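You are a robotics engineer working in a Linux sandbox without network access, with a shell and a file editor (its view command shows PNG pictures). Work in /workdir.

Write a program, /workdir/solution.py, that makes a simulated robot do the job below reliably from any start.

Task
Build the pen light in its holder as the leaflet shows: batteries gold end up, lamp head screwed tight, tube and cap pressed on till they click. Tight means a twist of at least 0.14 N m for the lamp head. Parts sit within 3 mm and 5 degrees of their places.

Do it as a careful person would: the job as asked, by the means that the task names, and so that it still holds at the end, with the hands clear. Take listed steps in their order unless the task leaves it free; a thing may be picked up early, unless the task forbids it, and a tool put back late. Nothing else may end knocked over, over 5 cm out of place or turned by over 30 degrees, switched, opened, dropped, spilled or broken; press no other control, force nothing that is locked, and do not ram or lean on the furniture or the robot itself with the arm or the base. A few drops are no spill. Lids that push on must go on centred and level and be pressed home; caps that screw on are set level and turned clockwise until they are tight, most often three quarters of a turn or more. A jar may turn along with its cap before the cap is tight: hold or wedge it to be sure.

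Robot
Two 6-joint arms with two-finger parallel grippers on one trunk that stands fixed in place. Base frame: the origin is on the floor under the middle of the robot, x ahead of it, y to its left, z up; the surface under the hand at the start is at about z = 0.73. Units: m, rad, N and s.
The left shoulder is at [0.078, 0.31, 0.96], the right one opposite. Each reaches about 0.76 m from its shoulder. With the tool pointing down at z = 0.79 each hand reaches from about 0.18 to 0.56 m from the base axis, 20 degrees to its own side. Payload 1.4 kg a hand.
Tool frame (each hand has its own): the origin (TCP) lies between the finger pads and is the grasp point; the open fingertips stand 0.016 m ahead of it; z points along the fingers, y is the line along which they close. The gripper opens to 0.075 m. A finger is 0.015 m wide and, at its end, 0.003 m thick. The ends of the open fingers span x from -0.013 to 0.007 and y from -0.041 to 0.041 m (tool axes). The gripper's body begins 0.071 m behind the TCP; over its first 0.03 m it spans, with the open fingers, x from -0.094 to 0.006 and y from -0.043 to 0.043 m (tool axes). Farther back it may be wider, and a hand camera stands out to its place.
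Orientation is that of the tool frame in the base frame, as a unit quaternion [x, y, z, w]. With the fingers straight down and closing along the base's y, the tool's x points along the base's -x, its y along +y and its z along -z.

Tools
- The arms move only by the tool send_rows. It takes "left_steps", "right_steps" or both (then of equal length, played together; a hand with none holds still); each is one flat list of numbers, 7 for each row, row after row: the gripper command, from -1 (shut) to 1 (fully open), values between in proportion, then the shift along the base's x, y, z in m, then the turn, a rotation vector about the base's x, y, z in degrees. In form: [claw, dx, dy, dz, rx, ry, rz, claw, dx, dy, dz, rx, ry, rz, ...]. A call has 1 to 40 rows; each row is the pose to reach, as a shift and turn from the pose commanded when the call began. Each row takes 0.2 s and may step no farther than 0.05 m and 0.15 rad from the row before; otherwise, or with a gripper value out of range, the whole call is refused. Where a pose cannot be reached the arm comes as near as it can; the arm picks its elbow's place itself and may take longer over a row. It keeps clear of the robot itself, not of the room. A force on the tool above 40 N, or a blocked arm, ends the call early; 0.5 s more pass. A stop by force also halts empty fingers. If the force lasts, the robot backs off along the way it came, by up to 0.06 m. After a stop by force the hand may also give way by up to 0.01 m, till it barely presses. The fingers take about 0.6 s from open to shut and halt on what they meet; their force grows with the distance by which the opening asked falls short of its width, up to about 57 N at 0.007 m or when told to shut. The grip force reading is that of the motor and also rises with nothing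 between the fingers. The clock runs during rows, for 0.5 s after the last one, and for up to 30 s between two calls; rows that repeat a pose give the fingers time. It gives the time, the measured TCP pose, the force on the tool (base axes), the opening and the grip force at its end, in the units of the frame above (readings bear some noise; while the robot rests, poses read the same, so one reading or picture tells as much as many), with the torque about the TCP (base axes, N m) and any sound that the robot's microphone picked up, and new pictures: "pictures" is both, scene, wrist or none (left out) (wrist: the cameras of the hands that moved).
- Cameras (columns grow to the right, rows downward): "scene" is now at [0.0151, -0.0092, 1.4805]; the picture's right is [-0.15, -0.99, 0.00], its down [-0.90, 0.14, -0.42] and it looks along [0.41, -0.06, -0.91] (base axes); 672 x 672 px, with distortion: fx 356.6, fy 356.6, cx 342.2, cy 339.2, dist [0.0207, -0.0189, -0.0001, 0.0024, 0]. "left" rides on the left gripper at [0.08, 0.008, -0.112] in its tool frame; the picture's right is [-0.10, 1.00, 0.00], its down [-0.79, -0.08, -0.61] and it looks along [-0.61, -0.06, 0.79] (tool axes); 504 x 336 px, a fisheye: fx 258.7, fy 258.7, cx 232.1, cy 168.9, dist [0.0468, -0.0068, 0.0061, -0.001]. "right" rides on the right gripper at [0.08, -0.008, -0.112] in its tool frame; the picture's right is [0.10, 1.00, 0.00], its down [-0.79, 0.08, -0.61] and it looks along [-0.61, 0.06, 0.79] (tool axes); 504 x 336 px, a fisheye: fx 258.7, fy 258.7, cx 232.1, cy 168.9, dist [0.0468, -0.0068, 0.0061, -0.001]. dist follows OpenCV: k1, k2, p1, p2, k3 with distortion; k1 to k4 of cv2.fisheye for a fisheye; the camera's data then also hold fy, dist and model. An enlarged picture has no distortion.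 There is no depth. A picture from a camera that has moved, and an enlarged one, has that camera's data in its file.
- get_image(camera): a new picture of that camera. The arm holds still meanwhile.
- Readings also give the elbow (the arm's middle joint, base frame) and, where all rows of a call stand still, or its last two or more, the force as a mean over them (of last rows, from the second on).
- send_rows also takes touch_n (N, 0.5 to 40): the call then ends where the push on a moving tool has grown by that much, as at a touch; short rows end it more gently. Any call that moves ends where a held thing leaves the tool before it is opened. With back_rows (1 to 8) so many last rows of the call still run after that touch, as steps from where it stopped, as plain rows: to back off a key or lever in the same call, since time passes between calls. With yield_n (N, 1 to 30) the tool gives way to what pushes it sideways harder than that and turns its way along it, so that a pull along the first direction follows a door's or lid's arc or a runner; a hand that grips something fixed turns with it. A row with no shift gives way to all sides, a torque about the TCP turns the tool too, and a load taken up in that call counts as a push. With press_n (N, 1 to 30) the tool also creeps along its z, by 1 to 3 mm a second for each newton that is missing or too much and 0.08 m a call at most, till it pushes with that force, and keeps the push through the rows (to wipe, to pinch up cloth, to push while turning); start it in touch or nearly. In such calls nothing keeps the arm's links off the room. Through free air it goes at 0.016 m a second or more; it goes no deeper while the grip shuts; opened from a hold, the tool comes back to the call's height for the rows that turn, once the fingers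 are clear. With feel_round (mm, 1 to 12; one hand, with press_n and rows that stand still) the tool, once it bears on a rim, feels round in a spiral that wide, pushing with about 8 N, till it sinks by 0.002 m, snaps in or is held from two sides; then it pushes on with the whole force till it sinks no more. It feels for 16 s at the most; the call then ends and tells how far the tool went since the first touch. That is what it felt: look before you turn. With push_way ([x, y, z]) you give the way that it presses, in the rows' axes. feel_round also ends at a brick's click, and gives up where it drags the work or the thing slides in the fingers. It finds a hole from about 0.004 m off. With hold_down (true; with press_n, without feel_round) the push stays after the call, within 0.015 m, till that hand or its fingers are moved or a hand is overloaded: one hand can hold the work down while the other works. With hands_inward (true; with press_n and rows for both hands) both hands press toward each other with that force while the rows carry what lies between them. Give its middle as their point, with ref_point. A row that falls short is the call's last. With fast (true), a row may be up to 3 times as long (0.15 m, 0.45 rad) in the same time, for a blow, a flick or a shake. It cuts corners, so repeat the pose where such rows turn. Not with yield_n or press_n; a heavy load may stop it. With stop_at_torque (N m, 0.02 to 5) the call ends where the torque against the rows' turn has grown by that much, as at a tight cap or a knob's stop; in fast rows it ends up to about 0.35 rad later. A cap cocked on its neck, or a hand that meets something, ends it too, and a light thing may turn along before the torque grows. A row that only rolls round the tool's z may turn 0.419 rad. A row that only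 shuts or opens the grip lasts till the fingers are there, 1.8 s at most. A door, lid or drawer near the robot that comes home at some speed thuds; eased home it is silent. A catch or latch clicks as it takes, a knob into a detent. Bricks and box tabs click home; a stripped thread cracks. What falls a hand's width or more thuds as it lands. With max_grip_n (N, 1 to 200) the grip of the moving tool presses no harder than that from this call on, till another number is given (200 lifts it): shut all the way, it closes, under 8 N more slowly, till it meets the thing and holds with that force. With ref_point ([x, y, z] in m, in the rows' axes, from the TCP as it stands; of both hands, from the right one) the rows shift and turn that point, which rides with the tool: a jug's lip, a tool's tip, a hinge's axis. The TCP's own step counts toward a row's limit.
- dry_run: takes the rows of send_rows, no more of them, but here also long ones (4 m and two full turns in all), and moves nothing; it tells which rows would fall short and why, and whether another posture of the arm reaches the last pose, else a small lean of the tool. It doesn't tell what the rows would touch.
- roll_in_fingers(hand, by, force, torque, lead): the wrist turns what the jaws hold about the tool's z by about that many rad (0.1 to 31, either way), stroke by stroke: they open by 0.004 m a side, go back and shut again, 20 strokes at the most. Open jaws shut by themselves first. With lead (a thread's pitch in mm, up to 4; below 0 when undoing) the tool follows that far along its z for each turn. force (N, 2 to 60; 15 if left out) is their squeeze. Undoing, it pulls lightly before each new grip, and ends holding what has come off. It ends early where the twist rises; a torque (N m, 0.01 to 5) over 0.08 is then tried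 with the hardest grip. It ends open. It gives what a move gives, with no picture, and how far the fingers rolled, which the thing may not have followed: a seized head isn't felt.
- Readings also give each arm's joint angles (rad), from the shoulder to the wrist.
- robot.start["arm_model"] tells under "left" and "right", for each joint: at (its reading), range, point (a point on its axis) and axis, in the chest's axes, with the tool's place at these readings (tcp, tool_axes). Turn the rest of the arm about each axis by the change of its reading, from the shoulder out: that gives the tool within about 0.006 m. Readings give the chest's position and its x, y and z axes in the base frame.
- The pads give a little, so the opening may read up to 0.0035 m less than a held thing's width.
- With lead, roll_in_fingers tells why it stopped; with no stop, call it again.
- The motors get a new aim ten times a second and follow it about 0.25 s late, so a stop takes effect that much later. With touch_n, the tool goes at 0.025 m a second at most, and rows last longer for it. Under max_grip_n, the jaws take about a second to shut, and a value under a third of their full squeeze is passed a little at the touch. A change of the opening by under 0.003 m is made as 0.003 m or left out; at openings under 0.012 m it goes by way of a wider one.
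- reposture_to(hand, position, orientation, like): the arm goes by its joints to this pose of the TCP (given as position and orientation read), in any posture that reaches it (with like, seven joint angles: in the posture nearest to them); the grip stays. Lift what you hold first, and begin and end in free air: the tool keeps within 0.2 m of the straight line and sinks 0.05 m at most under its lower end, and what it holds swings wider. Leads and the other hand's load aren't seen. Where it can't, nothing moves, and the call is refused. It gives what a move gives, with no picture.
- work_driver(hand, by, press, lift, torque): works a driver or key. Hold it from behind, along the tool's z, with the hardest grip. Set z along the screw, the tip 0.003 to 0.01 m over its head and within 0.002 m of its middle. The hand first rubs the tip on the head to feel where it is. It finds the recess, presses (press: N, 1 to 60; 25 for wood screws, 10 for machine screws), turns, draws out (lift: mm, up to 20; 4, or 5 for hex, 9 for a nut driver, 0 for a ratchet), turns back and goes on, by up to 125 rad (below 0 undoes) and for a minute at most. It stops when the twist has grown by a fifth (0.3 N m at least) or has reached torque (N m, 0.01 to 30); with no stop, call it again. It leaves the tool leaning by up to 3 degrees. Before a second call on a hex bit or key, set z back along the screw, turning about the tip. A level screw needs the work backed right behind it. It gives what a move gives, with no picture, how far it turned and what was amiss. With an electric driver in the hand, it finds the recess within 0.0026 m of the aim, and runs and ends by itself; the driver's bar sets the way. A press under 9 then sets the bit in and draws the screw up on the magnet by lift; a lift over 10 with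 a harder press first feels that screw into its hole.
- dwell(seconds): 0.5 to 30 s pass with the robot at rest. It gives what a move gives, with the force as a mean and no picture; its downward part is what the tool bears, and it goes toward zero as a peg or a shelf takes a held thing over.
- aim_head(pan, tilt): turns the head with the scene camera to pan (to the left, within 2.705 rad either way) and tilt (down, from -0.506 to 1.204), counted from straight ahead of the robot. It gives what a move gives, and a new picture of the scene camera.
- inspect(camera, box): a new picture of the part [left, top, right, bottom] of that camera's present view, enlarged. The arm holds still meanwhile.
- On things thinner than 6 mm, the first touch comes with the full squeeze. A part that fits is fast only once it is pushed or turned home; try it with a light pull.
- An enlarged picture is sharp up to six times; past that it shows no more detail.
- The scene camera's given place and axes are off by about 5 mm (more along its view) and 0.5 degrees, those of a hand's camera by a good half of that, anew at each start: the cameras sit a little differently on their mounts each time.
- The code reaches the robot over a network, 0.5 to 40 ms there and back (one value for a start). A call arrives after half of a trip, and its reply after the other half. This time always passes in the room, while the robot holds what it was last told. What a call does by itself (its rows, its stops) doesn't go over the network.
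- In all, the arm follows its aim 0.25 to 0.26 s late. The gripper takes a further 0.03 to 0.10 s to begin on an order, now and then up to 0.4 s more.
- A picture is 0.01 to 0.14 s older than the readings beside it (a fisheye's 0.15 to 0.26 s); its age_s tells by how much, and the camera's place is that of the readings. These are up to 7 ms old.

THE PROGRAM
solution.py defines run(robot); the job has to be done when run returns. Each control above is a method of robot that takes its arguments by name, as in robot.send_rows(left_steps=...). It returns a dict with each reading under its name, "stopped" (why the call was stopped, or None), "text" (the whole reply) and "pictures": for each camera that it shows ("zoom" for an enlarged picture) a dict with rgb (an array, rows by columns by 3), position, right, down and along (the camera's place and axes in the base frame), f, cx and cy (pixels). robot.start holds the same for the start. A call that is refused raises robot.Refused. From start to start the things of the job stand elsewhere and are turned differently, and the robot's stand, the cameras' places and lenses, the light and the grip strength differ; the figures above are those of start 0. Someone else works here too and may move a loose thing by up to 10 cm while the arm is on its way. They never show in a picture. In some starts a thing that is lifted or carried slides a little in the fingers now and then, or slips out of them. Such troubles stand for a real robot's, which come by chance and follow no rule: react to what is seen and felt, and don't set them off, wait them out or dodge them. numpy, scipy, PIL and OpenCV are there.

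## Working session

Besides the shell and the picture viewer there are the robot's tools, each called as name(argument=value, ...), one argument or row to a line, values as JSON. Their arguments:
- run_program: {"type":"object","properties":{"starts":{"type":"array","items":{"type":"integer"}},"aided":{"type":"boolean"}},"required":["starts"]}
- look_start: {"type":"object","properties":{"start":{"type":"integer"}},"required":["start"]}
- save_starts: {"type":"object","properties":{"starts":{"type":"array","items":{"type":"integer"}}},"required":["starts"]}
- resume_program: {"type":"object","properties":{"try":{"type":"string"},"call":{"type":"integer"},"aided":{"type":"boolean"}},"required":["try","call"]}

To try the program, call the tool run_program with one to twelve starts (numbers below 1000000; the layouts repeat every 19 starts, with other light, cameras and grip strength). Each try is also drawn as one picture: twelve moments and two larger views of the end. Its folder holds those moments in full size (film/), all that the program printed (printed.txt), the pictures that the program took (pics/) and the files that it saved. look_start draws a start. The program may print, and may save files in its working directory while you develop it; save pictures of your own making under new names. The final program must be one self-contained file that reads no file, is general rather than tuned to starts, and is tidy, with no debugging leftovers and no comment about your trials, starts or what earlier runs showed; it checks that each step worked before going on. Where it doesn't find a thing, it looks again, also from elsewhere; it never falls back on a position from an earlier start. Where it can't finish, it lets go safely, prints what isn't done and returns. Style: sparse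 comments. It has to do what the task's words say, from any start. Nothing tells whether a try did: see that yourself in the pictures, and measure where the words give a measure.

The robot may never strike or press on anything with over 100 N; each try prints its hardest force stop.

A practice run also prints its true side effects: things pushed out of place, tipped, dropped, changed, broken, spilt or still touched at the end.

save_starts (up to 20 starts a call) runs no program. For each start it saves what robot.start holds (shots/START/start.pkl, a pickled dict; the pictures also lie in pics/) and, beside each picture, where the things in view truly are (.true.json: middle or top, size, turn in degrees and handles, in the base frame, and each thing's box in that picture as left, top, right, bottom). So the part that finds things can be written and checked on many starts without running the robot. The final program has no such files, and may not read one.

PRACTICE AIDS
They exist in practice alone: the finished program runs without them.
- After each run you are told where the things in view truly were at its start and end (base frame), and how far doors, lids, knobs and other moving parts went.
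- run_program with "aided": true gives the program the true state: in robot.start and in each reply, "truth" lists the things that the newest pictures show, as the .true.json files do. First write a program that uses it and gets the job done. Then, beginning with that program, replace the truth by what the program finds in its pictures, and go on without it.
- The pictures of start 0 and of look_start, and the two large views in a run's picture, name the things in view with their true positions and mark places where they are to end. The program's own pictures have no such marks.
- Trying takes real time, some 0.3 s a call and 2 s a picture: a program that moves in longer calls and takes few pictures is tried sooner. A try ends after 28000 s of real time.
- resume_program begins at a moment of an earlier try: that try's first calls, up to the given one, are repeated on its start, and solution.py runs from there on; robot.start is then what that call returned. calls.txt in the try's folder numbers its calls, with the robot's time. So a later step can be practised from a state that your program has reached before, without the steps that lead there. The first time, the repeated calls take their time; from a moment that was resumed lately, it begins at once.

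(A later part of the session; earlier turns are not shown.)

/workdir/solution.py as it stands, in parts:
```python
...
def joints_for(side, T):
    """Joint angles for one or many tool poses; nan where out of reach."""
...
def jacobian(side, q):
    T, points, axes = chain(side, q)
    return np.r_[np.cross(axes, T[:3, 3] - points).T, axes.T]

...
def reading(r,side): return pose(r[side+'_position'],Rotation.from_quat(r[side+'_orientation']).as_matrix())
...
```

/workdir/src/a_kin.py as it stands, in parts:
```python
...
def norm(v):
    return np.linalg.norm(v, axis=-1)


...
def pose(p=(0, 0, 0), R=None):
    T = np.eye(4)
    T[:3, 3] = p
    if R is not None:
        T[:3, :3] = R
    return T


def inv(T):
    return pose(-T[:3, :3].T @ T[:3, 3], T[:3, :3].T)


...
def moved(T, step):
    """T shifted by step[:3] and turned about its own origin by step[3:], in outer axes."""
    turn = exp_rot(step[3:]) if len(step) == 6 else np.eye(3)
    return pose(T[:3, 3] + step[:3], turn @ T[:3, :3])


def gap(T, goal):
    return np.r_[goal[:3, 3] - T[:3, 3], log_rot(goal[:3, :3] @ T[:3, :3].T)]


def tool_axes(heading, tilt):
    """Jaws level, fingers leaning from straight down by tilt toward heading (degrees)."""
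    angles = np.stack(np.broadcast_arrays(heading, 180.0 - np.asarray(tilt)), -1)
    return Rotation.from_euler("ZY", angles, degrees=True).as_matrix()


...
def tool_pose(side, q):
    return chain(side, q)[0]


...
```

View /workdir/tmp/a.png

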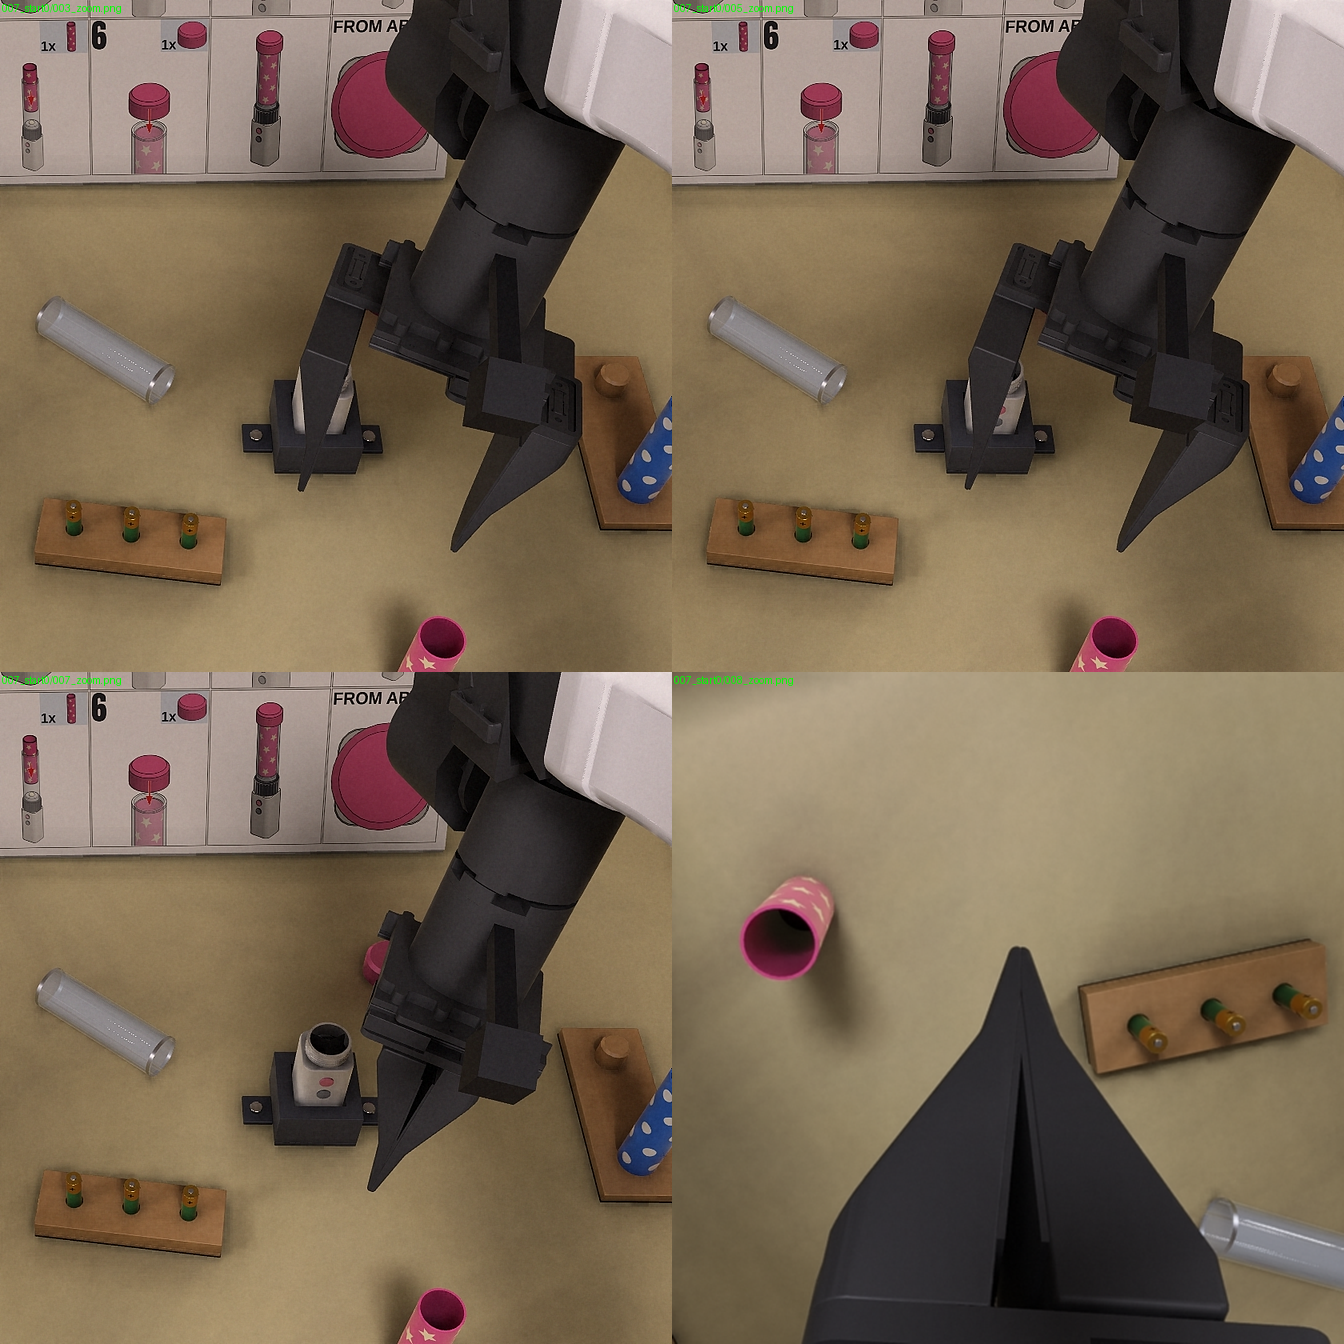

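View /workdir/tmp/b.png

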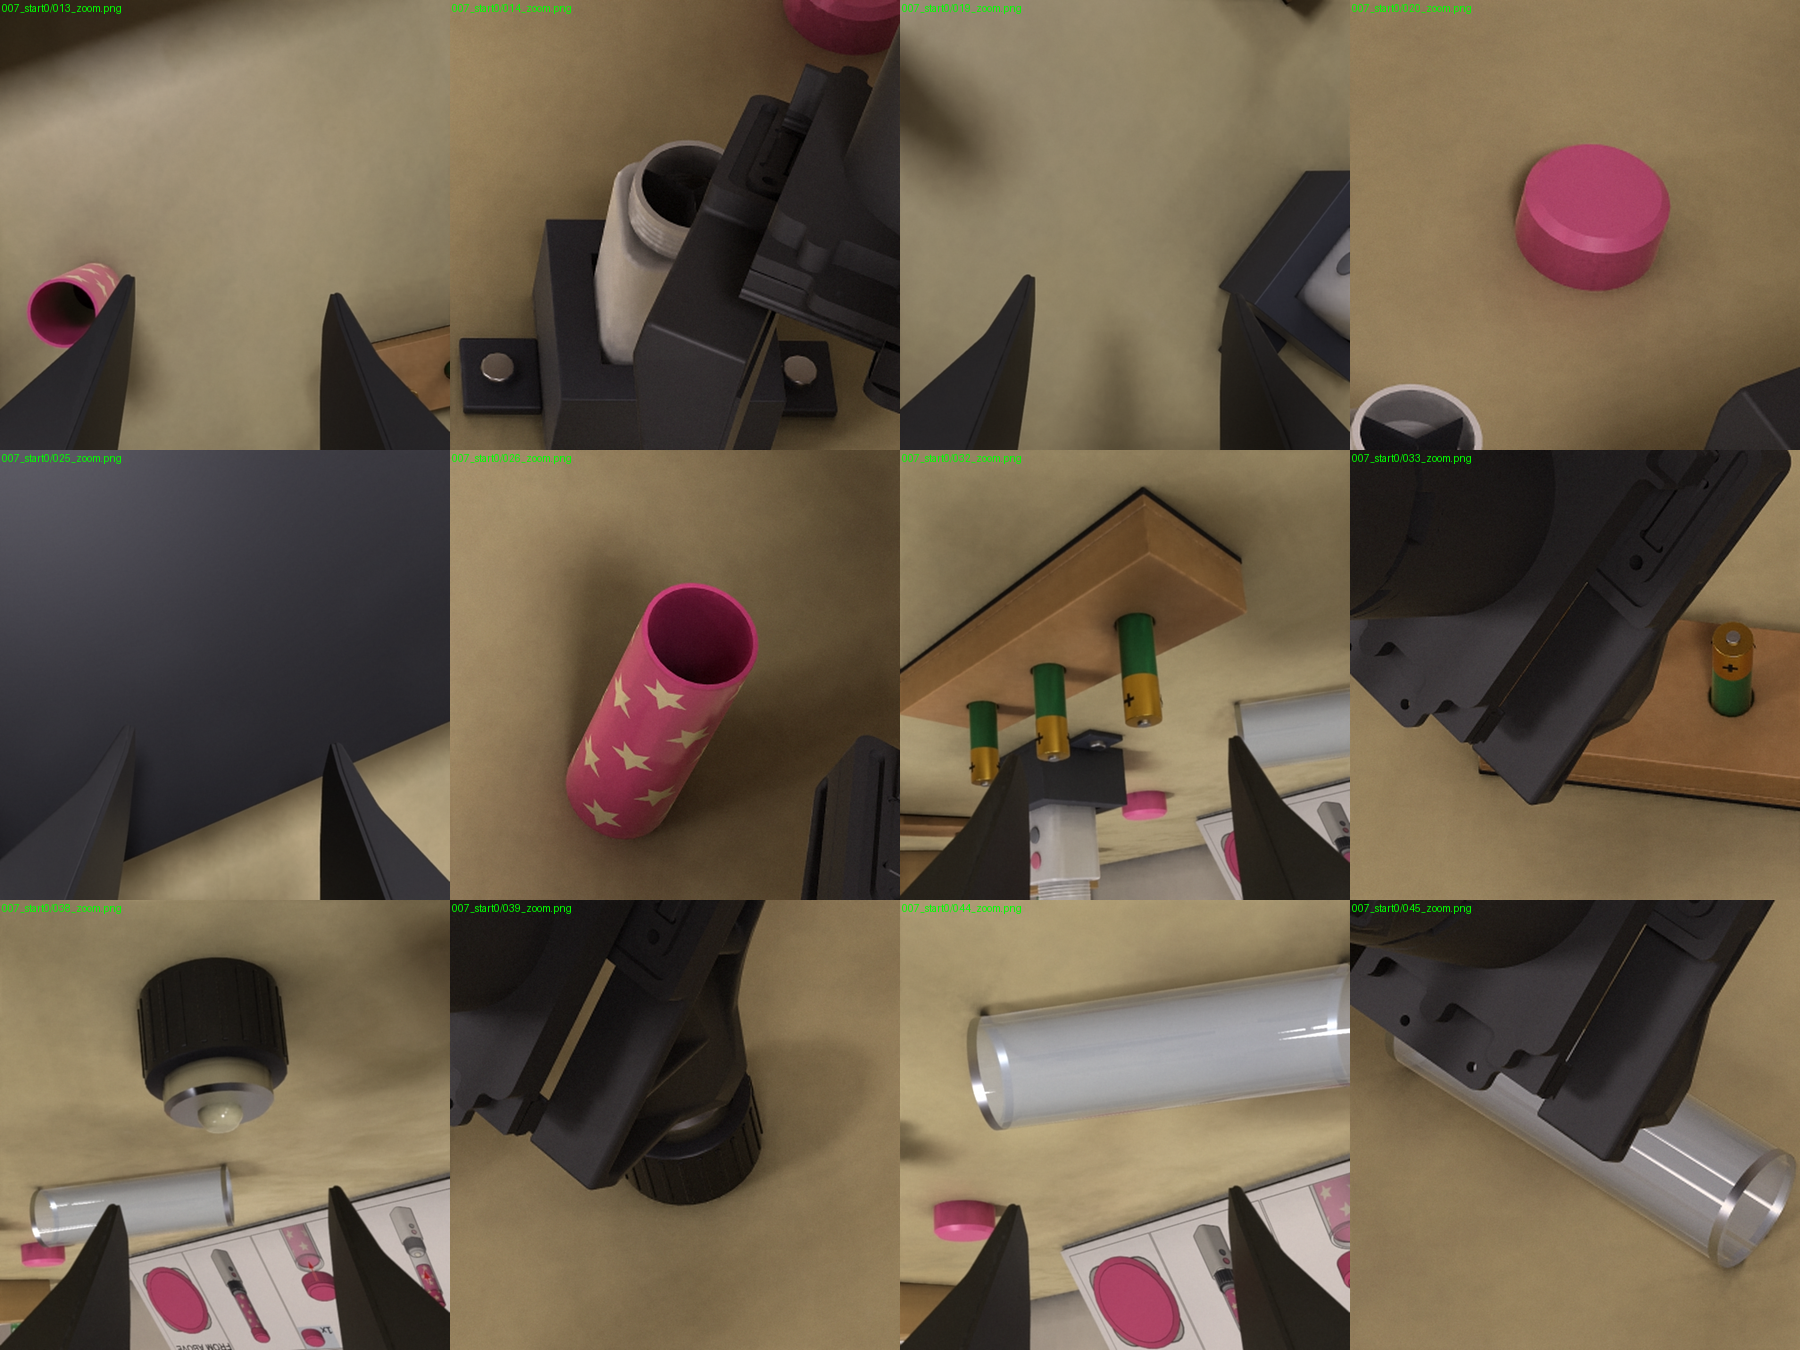

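```bash
cd /workdir; python3 -c "
from solution import *
np.set_printoptions(precision=3,suppress=True,linewidth=200)
R,L=pickle.load(open('runs/007_start0/log.pkl','rb'))
for s,log in (('right',R),('left',L)):
  for T,r in log:
    print(joints_for(s,T),joints_for(s,reading(r,s)),r['time'],[l for l in r['text'].split('\n') if not l.startswith(('left','right_','right joints','chest','head','time'))],[t['centre'] for t in r['truth'] if 'tube' in t['name']])
"
```

```text
[ 0.494  0.035  2.459 -0.923  0.783 -2.267] [0.351 0.372 1.433 1.428 0.292 0.646] 2.7 ['right hand out of reach, approached as far as the arm can: row 5 (row 5: joint 4 at its end (1 is at the shoulder); short by 0.008 m and 0.087 rad)'] [[0.607, 0.007, 0.747]]
[ 0.487 -0.045  2.376 -0.76   0.79  -0.696] [0.351 0.379 1.428 1.43  0.302 0.654] 3.4 ['right hand out of reach, approached as far as the arm can: row 1 (row 1: joint 4 at its end (1 is at the shoulder); short by 0.001 m and 0.105 rad)'] [[0.607, 0.007, 0.747]]
[ 0.487 -0.045  2.376 -0.76   0.79  -0.696] [0.349 0.381 1.426 1.431 0.307 0.654] 5.6 [] [[0.607, 0.007, 0.747]]
[ 0.256  0.461  1.436  0.701  0.294 -0.447] [0.339 0.393 1.431 1.428 0.309 0.656] 6.8 ['right hand out of reach, approached as far as the arm can: row 1 (row 1: joint 4 at its end (1 is at the shoulder); short by 0.015 m and 0.087 rad)'] [[0.607, 0.007, 0.747]]
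[ 0.244  0.61   1.551  0.44   0.3   -0.457] [0.318 0.525 1.54  1.28  0.309 0.65 ] 8.3 [] [[0.607, 0.007, 0.747]]
[ 0.256  0.461  1.436  0.701  0.294 -0.447] [0.327 0.431 1.424 1.427 0.31  0.656] 9.9 [] [[0.607, 0.007, 0.747]]
[ 0.119  0.671  1.201  0.484  0.039 -0.039] [-0.009  0.425  1.386  1.305  0.385  0.926] 12.0 [] [[0.607, 0.007, 0.747]]
[ 0.114  0.984  1.369  0.004  0.043 -0.043] [-0.011  0.685  1.654  0.735  0.388  0.93 ] 14.1 [] [[0.607, 0.007, 0.747]]
[ 0.119  0.671  1.201  0.484  0.039 -0.039] [-0.008  0.466  1.364  1.286  0.386  0.935] 16.3 [] [[0.607, 0.007, 0.747]]
[ 0.228 -0.486  2.449  0.474  0.383 -0.415] [ 0.399 -0.548  2.279  1.419  0.4    0.744] 19.2 [] [[0.607, 0.007, 0.747]]
[ 0.207 -0.209  2.671 -0.017  0.397 -0.433] [ 0.388 -0.407  2.559  1.017  0.402  0.729] 20.7 [] [[0.607, 0.007, 0.747]]
[ 0.228 -0.486  2.449  0.474  0.383 -0.415] [ 0.428 -0.539  2.299  1.408  0.401  0.755] 22.3 [] [[0.607, 0.007, 0.747]]
[-0.562  0.107  1.752  1.282  0.    -0.562] [ 0.266 -0.543  2.301  1.502  0.403  0.672] 23.0 ['right hand out of reach, approached as far as the arm can: row 1 (row 1: joint 4 at its end (1 is at the shoulder); short by 0.003 m and 0.017 rad)'] [[0.607, 0.007, 0.747]]
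[-0.61   0.193  1.843  0.415 -0.113  0.135] [-0.606  0.173  1.868  0.433 -0.129  0.139] 26.5 [] [[0.607, 0.007, 0.747]]
[-0.579  0.525  2.056 -0.127 -0.132  0.159] [-0.583  0.521  2.051 -0.124 -0.128  0.148] 28.4 [] [[0.607, 0.007, 0.747]]
[-0.61   0.193  1.843  0.415 -0.113  0.135] [-0.597  0.21   1.876  0.378 -0.129  0.149] 30.4 [] [[0.607, 0.007, 0.747]]
[-0.194  0.183  1.889  0.35  -0.349  0.372] [-0.188  0.185  1.895  0.365 -0.333  0.362] 32.3 [] [[0.607, 0.007, 0.747]]
[-0.184  0.572  2.077 -0.224 -0.355  0.38 ] [-0.189  0.563  2.055 -0.198 -0.337  0.365] 34.2 [] [[0.607, 0.007, 0.747]]
[-0.194  0.183  1.889  0.35  -0.349  0.372] [-0.193  0.202  1.895  0.334 -0.336  0.364] 36.2 [] [[0.607, 0.007, 0.747]]
[-0.488  0.759  1.007  0.685 -0.112  0.135] [-0.49   0.721  1.058  0.648 -0.13   0.145] 38.1 [] [[0.607, 0.007, 0.747]]
[-0.47   0.973  1.228  0.252 -0.124  0.149] [-0.479  0.954  1.222  0.266 -0.13   0.144] 40.0 [] [[0.607, 0.007, 0.747]]
[-0.488  0.759  1.007  0.685 -0.112  0.135] [-0.482  0.79   1.028  0.658 -0.129  0.144] 41.9 [] [[0.598, 0.071, 0.747]]
```

```bash
cd /workdir; cat >> dev/exphead.py <<'EOF'
def extra(r): return [l for l in r['text'].split('\n') if not l.startswith(('left_','left joints','right_','right joints','chest','head','time'))]
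class B:
    def __init__(s,robot,side):
        s.robot=robot; s.side=side; s.cmd=reading(robot.start,side); s.claw=1; s.log=[]; s.r=robot.start
    @property
    def q(s): return joints_for(s.side,reading(s.r,s.side))
    @property
    def qc(s): return joints_for(s.side,s.cmd)
    def send(s,Ts,tag='',**kw):
        rows=[]
        for T in Ts:
            g=gap(s.cmd,T); rows+=[s.claw,*g[:3],*np.degrees(g[3:])]
        s.r=r=s.robot.send_rows(**{s.side+'_steps':[float(x) for x in rows]},**kw); s.cmd=Ts[-1]
        s.log.append((tag,s.cmd,{k:v for k,v in r.items() if k!='pictures'}))
        return r
    def goq(s,q,tag='',hold=0,**kw):
        q0=s.qc; n=int(max(np.abs(q-q0).sum()/.14,norm(gap(s.cmd,tool_pose(s.side,q))[:3])/.035))+1
        return s.send([tool_pose(s.side,q0+(q-q0)*i/n) for i in list(range(1,n+1))+[n]*hold],tag,**kw)
    def go(s,T,tag='',**kw): return s.goq(joints_for(s.side,T),tag,**kw)
    def line(s,d,n,tag='',hold=0,**kw):
        return s.send([moved(s.cmd,np.array(d)*i/n) for i in list(range(1,n+1))+[n]*hold],tag,**kw)
EOF
cat > dev/exp3.py <<'EOF'
def run(robot):
    R=B(robot,'right'); R.claw=-1
    rng=np.random.default_rng(0)
    T0=pose([.53,-.1,.92],tool_axes(60,50)); R.go(T0); q0=joints_for('right',T0)
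    D=np.array([.009,.02,.02,.02,.016,.015])
    for k in range(8):
        q=q0+rng.normal(size=6)*.015
        R.send([tool_pose('right',q+D*a*(-1)**i) for i,a in enumerate(np.linspace(2.6,.8,12))]+[tool_pose('right',q)],'dither')
    S=np.array([1,1,-1,1,1,1])
    for k in range(8):
        q=q0+rng.normal(size=6)*.015
        R.send([tool_pose('right',q+D*a*S) for a in [-2.2,-2.2,0,.5,1]],'oneside')
    R.go(pose([.25,-.5,.92],tool_axes(-20,20)))
    R.go(pose([.33,-.5,.77],tool_axes(-20,30)),'above',hold=2)
    R.line([0,0,-.05],25,'touch',touch_n=4)
    R.line([0,0,0],4,'still')
    for k in range(5): R.line([0,0,-.006],2,'push',hold=4)
    R.line([0,0,.05],10,'back',hold=4)
    R.line([0,0,-.018],4,'near',hold=4)
    R.line([0,0,0],15,'press',press_n=12,push_way=[0,0,-1])
    R.line([0,0,0],4,'still')
    R.line([0,0,.03],6,'back',hold=4)
    pickle.dump(R.log,open('log.pkl','wb'))
EOF
cat src/a_kin.py dev/exphead.py dev/exp3.py > solution.py
```

```text
(no output)
```

run_program(
  starts=[1,2,3,4],
)

```text
start 1: the program crashed; ended at 5 s after 2 calls; force stops 0; side effects: none; picture: runs/008_start1/film.png
truly, at the start (base frame, m): slim battery middle [0.383, 0.116, 0.757], turned -73.0 degrees; slim battery middle [0.394, 0.077, 0.757], turned -73.0 degrees; slim battery middle [0.406, 0.039, 0.757], turned -73.0 degrees; pink liner middle [0.563, -0.323, 0.78], turned 175.0 degrees; lamp head middle [0.523, 0.13, 0.748], turned -32.0 degrees; clear tube middle [0.548, -0.12, 0.747], turned -70.0 degrees; end cap middle [0.399, -0.115, 0.739], turned -66.0 degrees; battery block middle [0.394, 0.077, 0.739], turned -73.0 degrees; blue liner middle [0.49, -0.23, 0.79], turned -90.0 degrees; small parcel middle [0.575, -0.48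, 0.76], turned 7.0 degrees; pen light grip middle [0.535, 0.0, 0.777], turned -90.0 degrees; peg block middle [0.535, -0.23, 0.744], turned -90.0 degrees
truly, at the end (base frame, m): slim battery middle [0.383, 0.116, 0.757], turned -73.0 degrees; slim battery middle [0.394, 0.077, 0.757], turned -73.0 degrees; slim battery middle [0.406, 0.039, 0.757], turned -73.0 degrees; pink liner middle [0.563, -0.323, 0.78], turned 175.0 degrees; lamp head middle [0.523, 0.13, 0.748], turned -32.0 degrees; clear tube middle [0.548, -0.12, 0.747], turned -70.0 degrees; end cap middle [0.399, -0.115, 0.739], turned -66.0 degrees; blue liner middle [0.49, -0.23, 0.79], turned -90.0 degrees; pen light grip middle [0.535, 0.0, 0.777], turned -90.0 degrees; peg block middle [0.535, -0.23, 0.744], turned -90.0 degrees; battery block middle [0.394, 0.077, 0.739], turned -73.0 degrees; leaflet middle [0.774, 0.053, 0.863], turned -97.0 degrees; small parcel middle [0.575, -0.48, 0.76], turned 7.0 degrees
Traceback (most recent call last):
  File "solution.py", line 166, in run
    R.send([tool_pose('right',q+D*a*(-1)**i) for i,a in enumerate(np.linspace(2.6,.8,12))]+[tool_pose('right',q)],'dither')
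    ~~~~~~^^^^^^^^^^^^^^^^^^^^^^^^^^^^^^^^^^^^^^^^^^^^^^^^^^^^^^^^^^^^^^^^^^^^^^^^^^^^^^^^^^^^^^^^^^^^^^^^^^^^^^^^^^^^^^^^^
  File "solution.py", line 150, in send
    s.r=r=s.robot.send_rows(**{s.side+'_steps':[float(x) for x in rows]},**kw); s.cmd=Ts[-1]
          ~~~~~~~~~~~~~~~~~^^^^^^^^^^^^^^^^^^^^^^^^^^^^^^^^^^^^^^^^^^^^^^^^^^^
Refused: row 1 steps farther than a row can; nothing moved

start 2: the program crashed; ended at 5 s after 2 calls; force stops 0; side effects: none; picture: runs/008_start2/film.png
truly, at the start (base frame, m): slim battery middle [0.459, 0.2, 0.757], turned -81.0 degrees; slim battery middle [0.466, 0.16, 0.757], turned -81.0 degrees; slim battery middle [0.472, 0.121, 0.757], turned -81.0 degrees; pink liner middle [0.642, -0.197, 0.78], turned 102.0 degrees; lamp head middle [0.639, 0.11, 0.748], turned 146.0 degrees; clear tube middle [0.551, 0.131, 0.747], turned 11.0 degrees; end cap middle [0.363, 0.077, 0.739], turned 20.0 degrees; battery block middle [0.466, 0.16, 0.739], turned -81.0 degrees; blue liner middle [0.49, -0.23, 0.79], turned -90.0 degrees; pen light grip middle [0.535, 0.0, 0.777], turned -90.0 degrees; small parcel middle [0.575, -0.48, 0.76], turned 7.0 degrees; peg block middle [0.535, -0.23, 0.744], turned -90.0 degrees; small parcel middle [0.555, 0.47, 0.76], turned -6.0 degrees
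truly, at the end (base frame, m): slim battery middle [0.459, 0.2, 0.757], turned -81.0 degrees; slim battery middle [0.466, 0.16, 0.757], turned -81.0 degrees; slim battery middle [0.472, 0.121, 0.757], turned -81.0 degrees; pink liner middle [0.642, -0.197, 0.78], turned 102.0 degrees; lamp head middle [0.639, 0.11, 0.748], turned 146.0 degrees; clear tube middle [0.551, 0.131, 0.747], turned 11.0 degrees; end cap middle [0.363, 0.077, 0.739], turned 20.0 degrees; blue liner middle [0.49, -0.23, 0.79], turned -90.0 degrees; pen light grip middle [0.535, 0.0, 0.777], turned -90.0 degrees; peg block middle [0.535, -0.23, 0.744], turned -90.0 degrees; battery block middle [0.466, 0.16, 0.739], turned -81.0 degrees; leaflet middle [0.81, 0.068, 0.863], turned -97.0 degrees; small parcel middle [0.555, 0.47, 0.76], turned -6.0 degrees; small parcel middle [0.575, -0.48, 0.76], turned 7.0 degrees
Traceback (most recent call last):
  File "solution.py", line 166, in run
    R.send([tool_pose('right',q+D*a*(-1)**i) for i,a in enumerate(np.linspace(2.6,.8,12))]+[tool_pose('right',q)],'dither')
    ~~~~~~^^^^^^^^^^^^^^^^^^^^^^^^^^^^^^^^^^^^^^^^^^^^^^^^^^^^^^^^^^^^^^^^^^^^^^^^^^^^^^^^^^^^^^^^^^^^^^^^^^^^^^^^^^^^^^^^^
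  File "solution.py", line 150, in send
    s.r=r=s.robot.send_rows(**{s.side+'_steps':[float(x) for x in rows]},**kw); s.cmd=Ts[-1]
          ~~~~~~~~~~~~~~~~~^^^^^^^^^^^^^^^^^^^^^^^^^^^^^^^^^^^^^^^^^^^^^^^^^^^
Refused: row 1 steps farther than a row can; nothing moved

start 3: the program crashed; ended at 5 s after 2 calls; force stops 0; side effects: none; picture: runs/008_start3/film.png
truly, at the start (base frame, m): slim battery middle [0.572, 0.236, 0.757], turned -89.0 degrees; slim battery middle [0.573, 0.196, 0.757], turned -89.0 degrees; slim battery middle [0.573, 0.156, 0.757], turned -89.0 degrees; pink liner middle [0.479, -0.014, 0.78], turned -27.0 degrees; lamp head middle [0.503, 0.329, 0.748], turned 38.0 degrees; clear tube middle [0.657, 0.064, 0.747], turned -73.0 degrees; end cap middle [0.474, 0.166, 0.739], turned -147.0 degrees; blue liner middle [0.54, -0.23, 0.79], turned -90.0 degrees; small parcel middle [0.625, -0.48, 0.76], turned 7.0 degrees; peg block middle [0.585, -0.23, 0.744], turned -90.0 degrees; battery block middle [0.573, 0.196, 0.739], turned -89.0 degrees
truly, at the end (base frame, m): slim battery middle [0.572, 0.236, 0.757], turned -89.0 degrees; slim battery middle [0.573, 0.196, 0.757], turned -89.0 degrees; slim battery middle [0.573, 0.156, 0.757], turned -89.0 degrees; pink liner middle [0.479, -0.014, 0.78], turned -27.0 degrees; lamp head middle [0.503, 0.329, 0.748], turned 38.0 degrees; clear tube middle [0.657, 0.064, 0.747], turned -73.0 degrees; end cap middle [0.474, 0.166, 0.739], turned -147.0 degrees; blue liner middle [0.54, -0.23, 0.79], turned -90.0 degrees; pen light grip middle [0.585, 0.0, 0.777], turned -90.0 degrees; peg block middle [0.585, -0.23, 0.744], turned -90.0 degrees; battery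 block middle [0.573, 0.196, 0.739], turned -89.0 degrees; leaflet middle [0.806, 0.11, 0.863], turned -88.0 degrees; small parcel middle [0.625, -0.48, 0.76], turned 7.0 degrees
Traceback (most recent call last):
  File "solution.py", line 166, in run
    R.send([tool_pose('right',q+D*a*(-1)**i) for i,a in enumerate(np.linspace(2.6,.8,12))]+[tool_pose('right',q)],'dither')
    ~~~~~~^^^^^^^^^^^^^^^^^^^^^^^^^^^^^^^^^^^^^^^^^^^^^^^^^^^^^^^^^^^^^^^^^^^^^^^^^^^^^^^^^^^^^^^^^^^^^^^^^^^^^^^^^^^^^^^^^
  File "solution.py", line 150, in send
    s.r=r=s.robot.send_rows(**{s.side+'_steps':[float(x) for x in rows]},**kw); s.cmd=Ts[-1]
          ~~~~~~~~~~~~~~~~~^^^^^^^^^^^^^^^^^^^^^^^^^^^^^^^^^^^^^^^^^^^^^^^^^^^
Refused: row 1 steps farther than a row can; nothing moved

start 4: the program crashed; ended at 5 s after 2 calls; force stops 0; side effects: none; picture: runs/008_start4/film.png
truly, at the start (base frame, m): slim battery middle [0.523, 0.167, 0.757], turned -111.0 degrees; slim battery middle [0.508, 0.129, 0.757], turned -111.0 degrees; slim battery middle [0.494, 0.092, 0.757], turned -111.0 degrees; pink liner middle [0.463, -0.112, 0.78], turned 161.0 degrees; lamp head middle [0.35, 0.032, 0.748], turned -29.0 degrees; clear tube middle [0.654, -0.235, 0.747], turned -174.0 degrees; end cap middle [0.365, -0.198, 0.739], turned -150.0 degrees; blue liner middle [0.49, -0.28, 0.79], turned -90.0 degrees; small parcel middle [0.575, -0.53, 0.76], turned 7.0 degrees; small parcel middle [0.555, 0.42, 0.76], turned -6.0 degrees; peg block middle [0.535, -0.28, 0.744], turned -90.0 degrees
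truly, at the end (base frame, m): slim battery middle [0.523, 0.167, 0.757], turned -111.0 degrees; slim battery middle [0.508, 0.129, 0.757], turned -111.0 degrees; slim battery middle [0.494, 0.092, 0.757], turned -111.0 degrees; pink liner middle [0.463, -0.112, 0.78], turned 161.0 degrees; lamp head middle [0.35, 0.032, 0.748], turned -29.0 degrees; clear tube middle [0.654, -0.235, 0.747], turned -174.0 degrees; end cap middle [0.365, -0.198, 0.739], turned -150.0 degrees; pen light grip middle [0.535, -0.05, 0.777], turned -90.0 degrees; blue liner middle [0.49, -0.28, 0.79], turned -90.0 degrees; peg block middle [0.535, -0.28, 0.744], turned -90.0 degrees; battery block middle [0.508, 0.129, 0.739], turned -111.0 degrees; leaflet middle [0.84, -0.103, 0.863], turned -86.0 degrees; small parcel middle [0.555, 0.42, 0.76], turned -6.0 degrees
Traceback (most recent call last):
  File "solution.py", line 166, in run
    R.send([tool_pose('right',q+D*a*(-1)**i) for i,a in enumerate(np.linspace(2.6,.8,12))]+[tool_pose('right',q)],'dither')
    ~~~~~~^^^^^^^^^^^^^^^^^^^^^^^^^^^^^^^^^^^^^^^^^^^^^^^^^^^^^^^^^^^^^^^^^^^^^^^^^^^^^^^^^^^^^^^^^^^^^^^^^^^^^^^^^^^^^^^^^
  File "solution.py", line 150, in send
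    s.r=r=s.robot.send_rows(**{s.side+'_steps':[float(x) for x in rows]},**kw); s.cmd=Ts[-1]
          ~~~~~~~~~~~~~~~~~^^^^^^^^^^^^^^^^^^^^^^^^^^^^^^^^^^^^^^^^^^^^^^^^^^^
Refused: row 1 steps farther than a row can; nothing moved
```

```bash
cd /workdir; ls -ld --time-style=full-iso runs/*; cat > dev/an3.py <<'EOF'
import sys; sys.path.insert(0,'.')
from solution import *
np.set_printoptions(precision=1,suppress=True,linewidth=200)
for n,d in enumerate(sys.argv[1:]):
    log=pickle.load(open(d+'/log.pkl','rb'))
    for t in ['dither','oneside']:
        E=np.array([1000*(joints_for('right',T)-joints_for('right',reading(r,'right'))) for tag,T,r in log if tag==t])
        G=np.array([1000*gap(T,reading(r,'right')) for tag,T,r in log if tag==t])
        print(t,E.mean(0),E.std(0),'cart',G.mean(0)[:3],G.std(0)[:3])
    if n<2:
      for tag,T,r in log[18:]:
        q=joints_for('right',reading(r,'right')); w=np.r_[r.get('right_mean force',r['right_ft_force']),r['right_ft_torque']]
        print(tag,r['time'],1000*T[:3,3],1000*np.array(r['right_position']),w[:3],'q',(1000*q).round().astype(int),'tau',(jacobian('right',q).T@w).round(2).tolist(),extra(r))
EOF
python3 dev/an3.py $(ls -d runs/* | tail -4)
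```

```text
drwxr-xr-x 3 agent agent 4096 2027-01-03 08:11:41.327929469 +0000 runs/002_start0
drwxr-xr-x 4 agent agent 4096 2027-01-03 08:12:24.976309514 +0000 runs/003_start0
drwxr-xr-x 4 agent agent 4096 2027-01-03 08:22:20.636337990 +0000 runs/006_start0
drwxr-xr-x 4 agent agent 4096 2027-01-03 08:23:56.664342581 +0000 runs/007_start0
drwxr-xr-x 4 agent agent 4096 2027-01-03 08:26:01.496348549 +0000 runs/008_start1
drwxr-xr-x 4 agent agent 4096 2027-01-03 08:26:01.028348526 +0000 runs/008_start2
drwxr-xr-x 4 agent agent 4096 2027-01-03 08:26:00.872348519 +0000 runs/008_start3
drwxr-xr-x 4 agent agent 4096 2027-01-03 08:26:01.524348550 +0000 runs/008_start4Traceback (most recent call last):
  File "/workdir/dev/an3.py", line 5, in <module>
    log=pickle.load(open(d+'/log.pkl','rb'))
                    ~~~~^^^^^^^^^^^^^^^^^^^
FileNotFoundError: [Errno 2] No such file or directory: 'runs/008_start1/log.pkl'
```

```bash
cd /workdir; sed -i 's/q+D\*a\*(-1)\*\*i for i,a in enumerate(np.linspace(2.6,.8,12))/q+D*np.array([1,1,-1,1,-1,1])*a*(-1)**i for i,a in enumerate(np.linspace(2.2,.8,12))/; s/S=np.array(\[1,1,-1,1,1,1\])/S=np.array([1,1,-1,1,-1,1])/' dev/exp3.py; cat src/a_kin.py dev/exphead.py dev/exp3.py > solution.py
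```

```text
(no output)
```

run_program(
  starts=[1,2,3],
)

```text
start 1: the program crashed; ended at 5 s after 2 calls; force stops 0; side effects: none; picture: runs/009_start1/film.png
truly, at the start (base frame, m): slim battery middle [0.383, 0.116, 0.757], turned -73.0 degrees; slim battery middle [0.394, 0.077, 0.757], turned -73.0 degrees; slim battery middle [0.406, 0.039, 0.757], turned -73.0 degrees; pink liner middle [0.563, -0.323, 0.78], turned 175.0 degrees; lamp head middle [0.523, 0.13, 0.748], turned -32.0 degrees; clear tube middle [0.548, -0.12, 0.747], turned -70.0 degrees; end cap middle [0.399, -0.115, 0.739], turned -66.0 degrees; battery block middle [0.394, 0.077, 0.739], turned -73.0 degrees; blue liner middle [0.49, -0.23, 0.79], turned -90.0 degrees; small parcel middle [0.575, -0.48, 0.76], turned 7.0 degrees; pen light grip middle [0.535, 0.0, 0.777], turned -90.0 degrees; peg block middle [0.535, -0.23, 0.744], turned -90.0 degrees
truly, at the end (base frame, m): slim battery middle [0.383, 0.116, 0.757], turned -73.0 degrees; slim battery middle [0.394, 0.077, 0.757], turned -73.0 degrees; slim battery middle [0.406, 0.039, 0.757], turned -73.0 degrees; pink liner middle [0.563, -0.323, 0.78], turned 175.0 degrees; lamp head middle [0.523, 0.13, 0.748], turned -32.0 degrees; clear tube middle [0.548, -0.12, 0.747], turned -70.0 degrees; end cap middle [0.399, -0.115, 0.739], turned -66.0 degrees; blue liner middle [0.49, -0.23, 0.79], turned -90.0 degrees; pen light grip middle [0.535, 0.0, 0.777], turned -90.0 degrees; peg block middle [0.535, -0.23, 0.744], turned -90.0 degrees; battery block middle [0.394, 0.077, 0.739], turned -73.0 degrees; leaflet middle [0.774, 0.053, 0.863], turned -97.0 degrees; small parcel middle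 [0.575, -0.48, 0.76], turned 7.0 degrees
Traceback (most recent call last):
  File "solution.py", line 166, in run
    R.send([tool_pose('right',q+D*a*(-1)**i) for i,a in enumerate(np.linspace(2.6,.8,12))]+[tool_pose('right',q)],'dither')
    ~~~~~~^^^^^^^^^^^^^^^^^^^^^^^^^^^^^^^^^^^^^^^^^^^^^^^^^^^^^^^^^^^^^^^^^^^^^^^^^^^^^^^^^^^^^^^^^^^^^^^^^^^^^^^^^^^^^^^^^
  File "solution.py", line 150, in send
    s.r=r=s.robot.send_rows(**{s.side+'_steps':[float(x) for x in rows]},**kw); s.cmd=Ts[-1]
          ~~~~~~~~~~~~~~~~~^^^^^^^^^^^^^^^^^^^^^^^^^^^^^^^^^^^^^^^^^^^^^^^^^^^
Refused: row 1 steps farther than a row can; nothing moved

start 2: the program crashed; ended at 5 s after 2 calls; force stops 0; side effects: none; picture: runs/009_start2/film.png
truly, at the start (base frame, m): slim battery middle [0.459, 0.2, 0.757], turned -81.0 degrees; slim battery middle [0.466, 0.16, 0.757], turned -81.0 degrees; slim battery middle [0.472, 0.121, 0.757], turned -81.0 degrees; pink liner middle [0.642, -0.197, 0.78], turned 102.0 degrees; lamp head middle [0.639, 0.11, 0.748], turned 146.0 degrees; clear tube middle [0.551, 0.131, 0.747], turned 11.0 degrees; end cap middle [0.363, 0.077, 0.739], turned 20.0 degrees; battery block middle [0.466, 0.16, 0.739], turned -81.0 degrees; blue liner middle [0.49, -0.23, 0.79], turned -90.0 degrees; pen light grip middle [0.535, 0.0, 0.777], turned -90.0 degrees; small parcel middle [0.575, -0.48, 0.76], turned 7.0 degrees; peg block middle [0.535, -0.23, 0.744], turned -90.0 degrees; small parcel middle [0.555, 0.47, 0.76], turned -6.0 degrees
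truly, at the end (base frame, m): slim battery middle [0.459, 0.2, 0.757], turned -81.0 degrees; slim battery middle [0.466, 0.16, 0.757], turned -81.0 degrees; slim battery middle [0.472, 0.121, 0.757], turned -81.0 degrees; pink liner middle [0.642, -0.197, 0.78], turned 102.0 degrees; lamp head middle [0.639, 0.11, 0.748], turned 146.0 degrees; clear tube middle [0.551, 0.131, 0.747], turned 11.0 degrees; end cap middle [0.363, 0.077, 0.739], turned 20.0 degrees; blue liner middle [0.49, -0.23, 0.79], turned -90.0 degrees; pen light grip middle [0.535, 0.0, 0.777], turned -90.0 degrees; peg block middle [0.535, -0.23, 0.744], turned -90.0 degrees; battery block middle [0.466, 0.16, 0.739], turned -81.0 degrees; leaflet middle [0.81, 0.068, 0.863], turned -97.0 degrees; small parcel middle [0.555, 0.47, 0.76], turned -6.0 degrees; small parcel middle [0.575, -0.48, 0.76], turned 7.0 degrees
Traceback (most recent call last):
  File "solution.py", line 166, in run
    R.send([tool_pose('right',q+D*a*(-1)**i) for i,a in enumerate(np.linspace(2.6,.8,12))]+[tool_pose('right',q)],'dither')
    ~~~~~~^^^^^^^^^^^^^^^^^^^^^^^^^^^^^^^^^^^^^^^^^^^^^^^^^^^^^^^^^^^^^^^^^^^^^^^^^^^^^^^^^^^^^^^^^^^^^^^^^^^^^^^^^^^^^^^^^
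  File "solution.py", line 150, in send
    s.r=r=s.robot.send_rows(**{s.side+'_steps':[float(x) for x in rows]},**kw); s.cmd=Ts[-1]
          ~~~~~~~~~~~~~~~~~^^^^^^^^^^^^^^^^^^^^^^^^^^^^^^^^^^^^^^^^^^^^^^^^^^^
Refused: row 1 steps farther than a row can; nothing moved

start 3: the program crashed; ended at 5 s after 2 calls; force stops 0; side effects: none; picture: runs/009_start3/film.png
truly, at the start (base frame, m): slim battery middle [0.572, 0.236, 0.757], turned -89.0 degrees; slim battery middle [0.573, 0.196, 0.757], turned -89.0 degrees; slim battery middle [0.573, 0.156, 0.757], turned -89.0 degrees; pink liner middle [0.479, -0.014, 0.78], turned -27.0 degrees; lamp head middle [0.503, 0.329, 0.748], turned 38.0 degrees; clear tube middle [0.657, 0.064, 0.747], turned -73.0 degrees; end cap middle [0.474, 0.166, 0.739], turned -147.0 degrees; blue liner middle [0.54, -0.23, 0.79], turned -90.0 degrees; small parcel middle [0.625, -0.48, 0.76], turned 7.0 degrees; peg block middle [0.585, -0.23, 0.744], turned -90.0 degrees; battery block middle [0.573, 0.196, 0.739], turned -89.0 degrees
truly, at the end (base frame, m): slim battery middle [0.572, 0.236, 0.757], turned -89.0 degrees; slim battery middle [0.573, 0.196, 0.757], turned -89.0 degrees; slim battery middle [0.573, 0.156, 0.757], turned -89.0 degrees; pink liner middle [0.479, -0.014, 0.78], turned -27.0 degrees; lamp head middle [0.503, 0.329, 0.748], turned 38.0 degrees; clear tube middle [0.657, 0.064, 0.747], turned -73.0 degrees; end cap middle [0.474, 0.166, 0.739], turned -147.0 degrees; blue liner middle [0.54, -0.23, 0.79], turned -90.0 degrees; pen light grip middle [0.585, 0.0, 0.777], turned -90.0 degrees; peg block middle [0.585, -0.23, 0.744], turned -90.0 degrees; battery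 block middle [0.573, 0.196, 0.739], turned -89.0 degrees; leaflet middle [0.806, 0.11, 0.863], turned -88.0 degrees; small parcel middle [0.625, -0.48, 0.76], turned 7.0 degrees
Traceback (most recent call last):
  File "solution.py", line 166, in run
    R.send([tool_pose('right',q+D*a*(-1)**i) for i,a in enumerate(np.linspace(2.6,.8,12))]+[tool_pose('right',q)],'dither')
    ~~~~~~^^^^^^^^^^^^^^^^^^^^^^^^^^^^^^^^^^^^^^^^^^^^^^^^^^^^^^^^^^^^^^^^^^^^^^^^^^^^^^^^^^^^^^^^^^^^^^^^^^^^^^^^^^^^^^^^^
  File "solution.py", line 150, in send
    s.r=r=s.robot.send_rows(**{s.side+'_steps':[float(x) for x in rows]},**kw); s.cmd=Ts[-1]
          ~~~~~~~~~~~~~~~~~^^^^^^^^^^^^^^^^^^^^^^^^^^^^^^^^^^^^^^^^^^^^^^^^^^^
Refused: row 1 steps farther than a row can; nothing moved
```

```bash
cd /workdir; python3 dev/an3.py $(ls -d runs/* | tail -3)
```

```text
Traceback (most recent call last):
  File "/workdir/dev/an3.py", line 5, in <module>
    log=pickle.load(open(d+'/log.pkl','rb'))
                    ~~~~^^^^^^^^^^^^^^^^^^^
FileNotFoundError: [Errno 2] No such file or directory: 'runs/009_start1/log.pkl'
```

```bash
cd /workdir; python3 - <<'EOF'
s=open('dev/exp3.py').read()
a="q+D*a*(-1)**i) for i,a in enumerate(np.linspace(2.6,.8,12))"
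assert a in s
s=s.replace(a,"q+D*np.array([1,1,-1,1,-1,1])*a*(-1)**i) for i,a in enumerate(np.linspace(2.2,.8,12))")
s=s.replace("R.send([tool_pose('right',q+D*np","R.send([tool_pose('right',q)]+[tool_pose('right',q+D*np").replace("[-2.2,-2.2,0,.5,1]","[0,-2.2,-2.2,0,.5,1]")
open('dev/exp3.py','w').write(s)
EOF
cat > dev/mock.py <<'EOF'
import sys,pickle,os,runpy,numpy as np
from scipy.spatial.transform import Rotation as Ro
S=runpy.run_path('/workdir/solution.py')
class Refused(Exception): pass
class M:
    Refused=Refused
    def __init__(s,n):
        s.start=pickle.load(open(f'/workdir/shots/{n}/start.pkl','rb')); s.r=dict(s.start)
    def send_rows(s,**kw):
        s.r=dict(s.r)
        for side in ['left','right']:
            if side+'_steps' not in kw: continue
            rows=np.array(kw[side+'_steps']).reshape(-1,7); assert len(rows)<=40,len(rows)
            p0=np.array(s.r[side+'_position']);R0=Ro.from_quat(s.r[side+'_orientation']);p,R=p0,R0
            for r in rows:
                p1=p0+r[1:4];R1=Ro.from_rotvec(r[4:],degrees=True)*R0
                assert np.linalg.norm(p1-p)<.05 and (R1*R.inv()).magnitude()<.15,(p1-p,(R1*R.inv()).magnitude())
                p,R=p1,R1; q=S['joints_for'](side,S['pose'](p,R.as_matrix()))
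                assert (q>S['Q_LOW']).all() and (q<S['Q_HIGH']).all(),q
            s.r[side+'_position']=list(p);s.r[side+'_orientation']=list(R.as_quat())
        return s.r
    def __getattr__(s,n): return lambda **k: s.r
os.chdir('/tmp'); S['run'](M(int(sys.argv[1]))); print('mock ok')
EOF
cat src/a_kin.py dev/exphead.py dev/exp3.py > solution.py; python3 dev/mock.py 1
```

```text
mock ok
```

run_program(
  starts=[1,2],
)

```text
start 1: the program ran to its end; ended at 82 s after 31 calls; force stops 1, the hardest at 54 N; side effects: none; picture: runs/010_start1/film.png
truly, at the start (base frame, m): slim battery middle [0.383, 0.116, 0.757], turned -73.0 degrees; slim battery middle [0.394, 0.077, 0.757], turned -73.0 degrees; slim battery middle [0.406, 0.039, 0.757], turned -73.0 degrees; pink liner middle [0.563, -0.323, 0.78], turned 175.0 degrees; lamp head middle [0.523, 0.13, 0.748], turned -32.0 degrees; clear tube middle [0.548, -0.12, 0.747], turned -70.0 degrees; end cap middle [0.399, -0.115, 0.739], turned -66.0 degrees; battery block middle [0.394, 0.077, 0.739], turned -73.0 degrees; blue liner middle [0.49, -0.23, 0.79], turned -90.0 degrees; small parcel middle [0.575, -0.48, 0.76], turned 7.0 degrees; pen light grip middle [0.535, 0.0, 0.777], turned -90.0 degrees; peg block middle [0.535, -0.23, 0.744], turned -90.0 degrees
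truly, at the end (base frame, m): slim battery middle [0.383, 0.116, 0.757], turned -73.0 degrees; slim battery middle [0.394, 0.077, 0.757], turned -73.0 degrees; slim battery middle [0.406, 0.039, 0.757], turned -73.0 degrees; pink liner middle [0.563, -0.323, 0.78], turned 175.0 degrees; lamp head middle [0.523, 0.13, 0.748], turned -32.0 degrees; clear tube middle [0.548, -0.12, 0.747], turned -70.0 degrees; end cap middle [0.399, -0.115, 0.739], turned -66.0 degrees; small parcel middle [0.575, -0.48, 0.76], turned 7.0 degrees; battery block middle [0.394, 0.077, 0.739], turned -73.0 degrees; blue liner middle [0.49, -0.23, 0.79], turned -90.0 degrees; peg block middle [0.535, -0.23, 0.744], turned -90.0 degrees; pen light grip middle [0.535, 0.0, 0.777], turned -90.0 degrees

start 2: the program ran to its end; ended at 82 s after 31 calls; force stops 1, the hardest at 54 N; side effects: none; picture: runs/010_start2/film.png
truly, at the start (base frame, m): slim battery middle [0.459, 0.2, 0.757], turned -81.0 degrees; slim battery middle [0.466, 0.16, 0.757], turned -81.0 degrees; slim battery middle [0.472, 0.121, 0.757], turned -81.0 degrees; pink liner middle [0.642, -0.197, 0.78], turned 102.0 degrees; lamp head middle [0.639, 0.11, 0.748], turned 146.0 degrees; clear tube middle [0.551, 0.131, 0.747], turned 11.0 degrees; end cap middle [0.363, 0.077, 0.739], turned 20.0 degrees; battery block middle [0.466, 0.16, 0.739], turned -81.0 degrees; blue liner middle [0.49, -0.23, 0.79], turned -90.0 degrees; pen light grip middle [0.535, 0.0, 0.777], turned -90.0 degrees; small parcel middle [0.575, -0.48, 0.76], turned 7.0 degrees; peg block middle [0.535, -0.23, 0.744], turned -90.0 degrees; small parcel middle [0.555, 0.47, 0.76], turned -6.0 degrees
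truly, at the end (base frame, m): slim battery middle [0.459, 0.2, 0.757], turned -81.0 degrees; slim battery middle [0.466, 0.16, 0.757], turned -81.0 degrees; slim battery middle [0.472, 0.121, 0.757], turned -81.0 degrees; pink liner middle [0.642, -0.197, 0.78], turned 102.0 degrees; lamp head middle [0.639, 0.11, 0.748], turned 146.0 degrees; clear tube middle [0.551, 0.131, 0.747], turned 11.0 degrees; end cap middle [0.363, 0.077, 0.739], turned 20.0 degrees; small parcel middle [0.575, -0.48, 0.76], turned 7.0 degrees; battery block middle [0.466, 0.16, 0.739], turned -81.0 degrees; blue liner middle [0.49, -0.23, 0.79], turned -90.0 degrees; peg block middle [0.535, -0.23, 0.744], turned -90.0 degrees; pen light grip middle [0.535, 0.0, 0.777], turned -90.0 degrees; small parcel middle [0.555, 0.47, 0.76], turned -6.0 degrees
```

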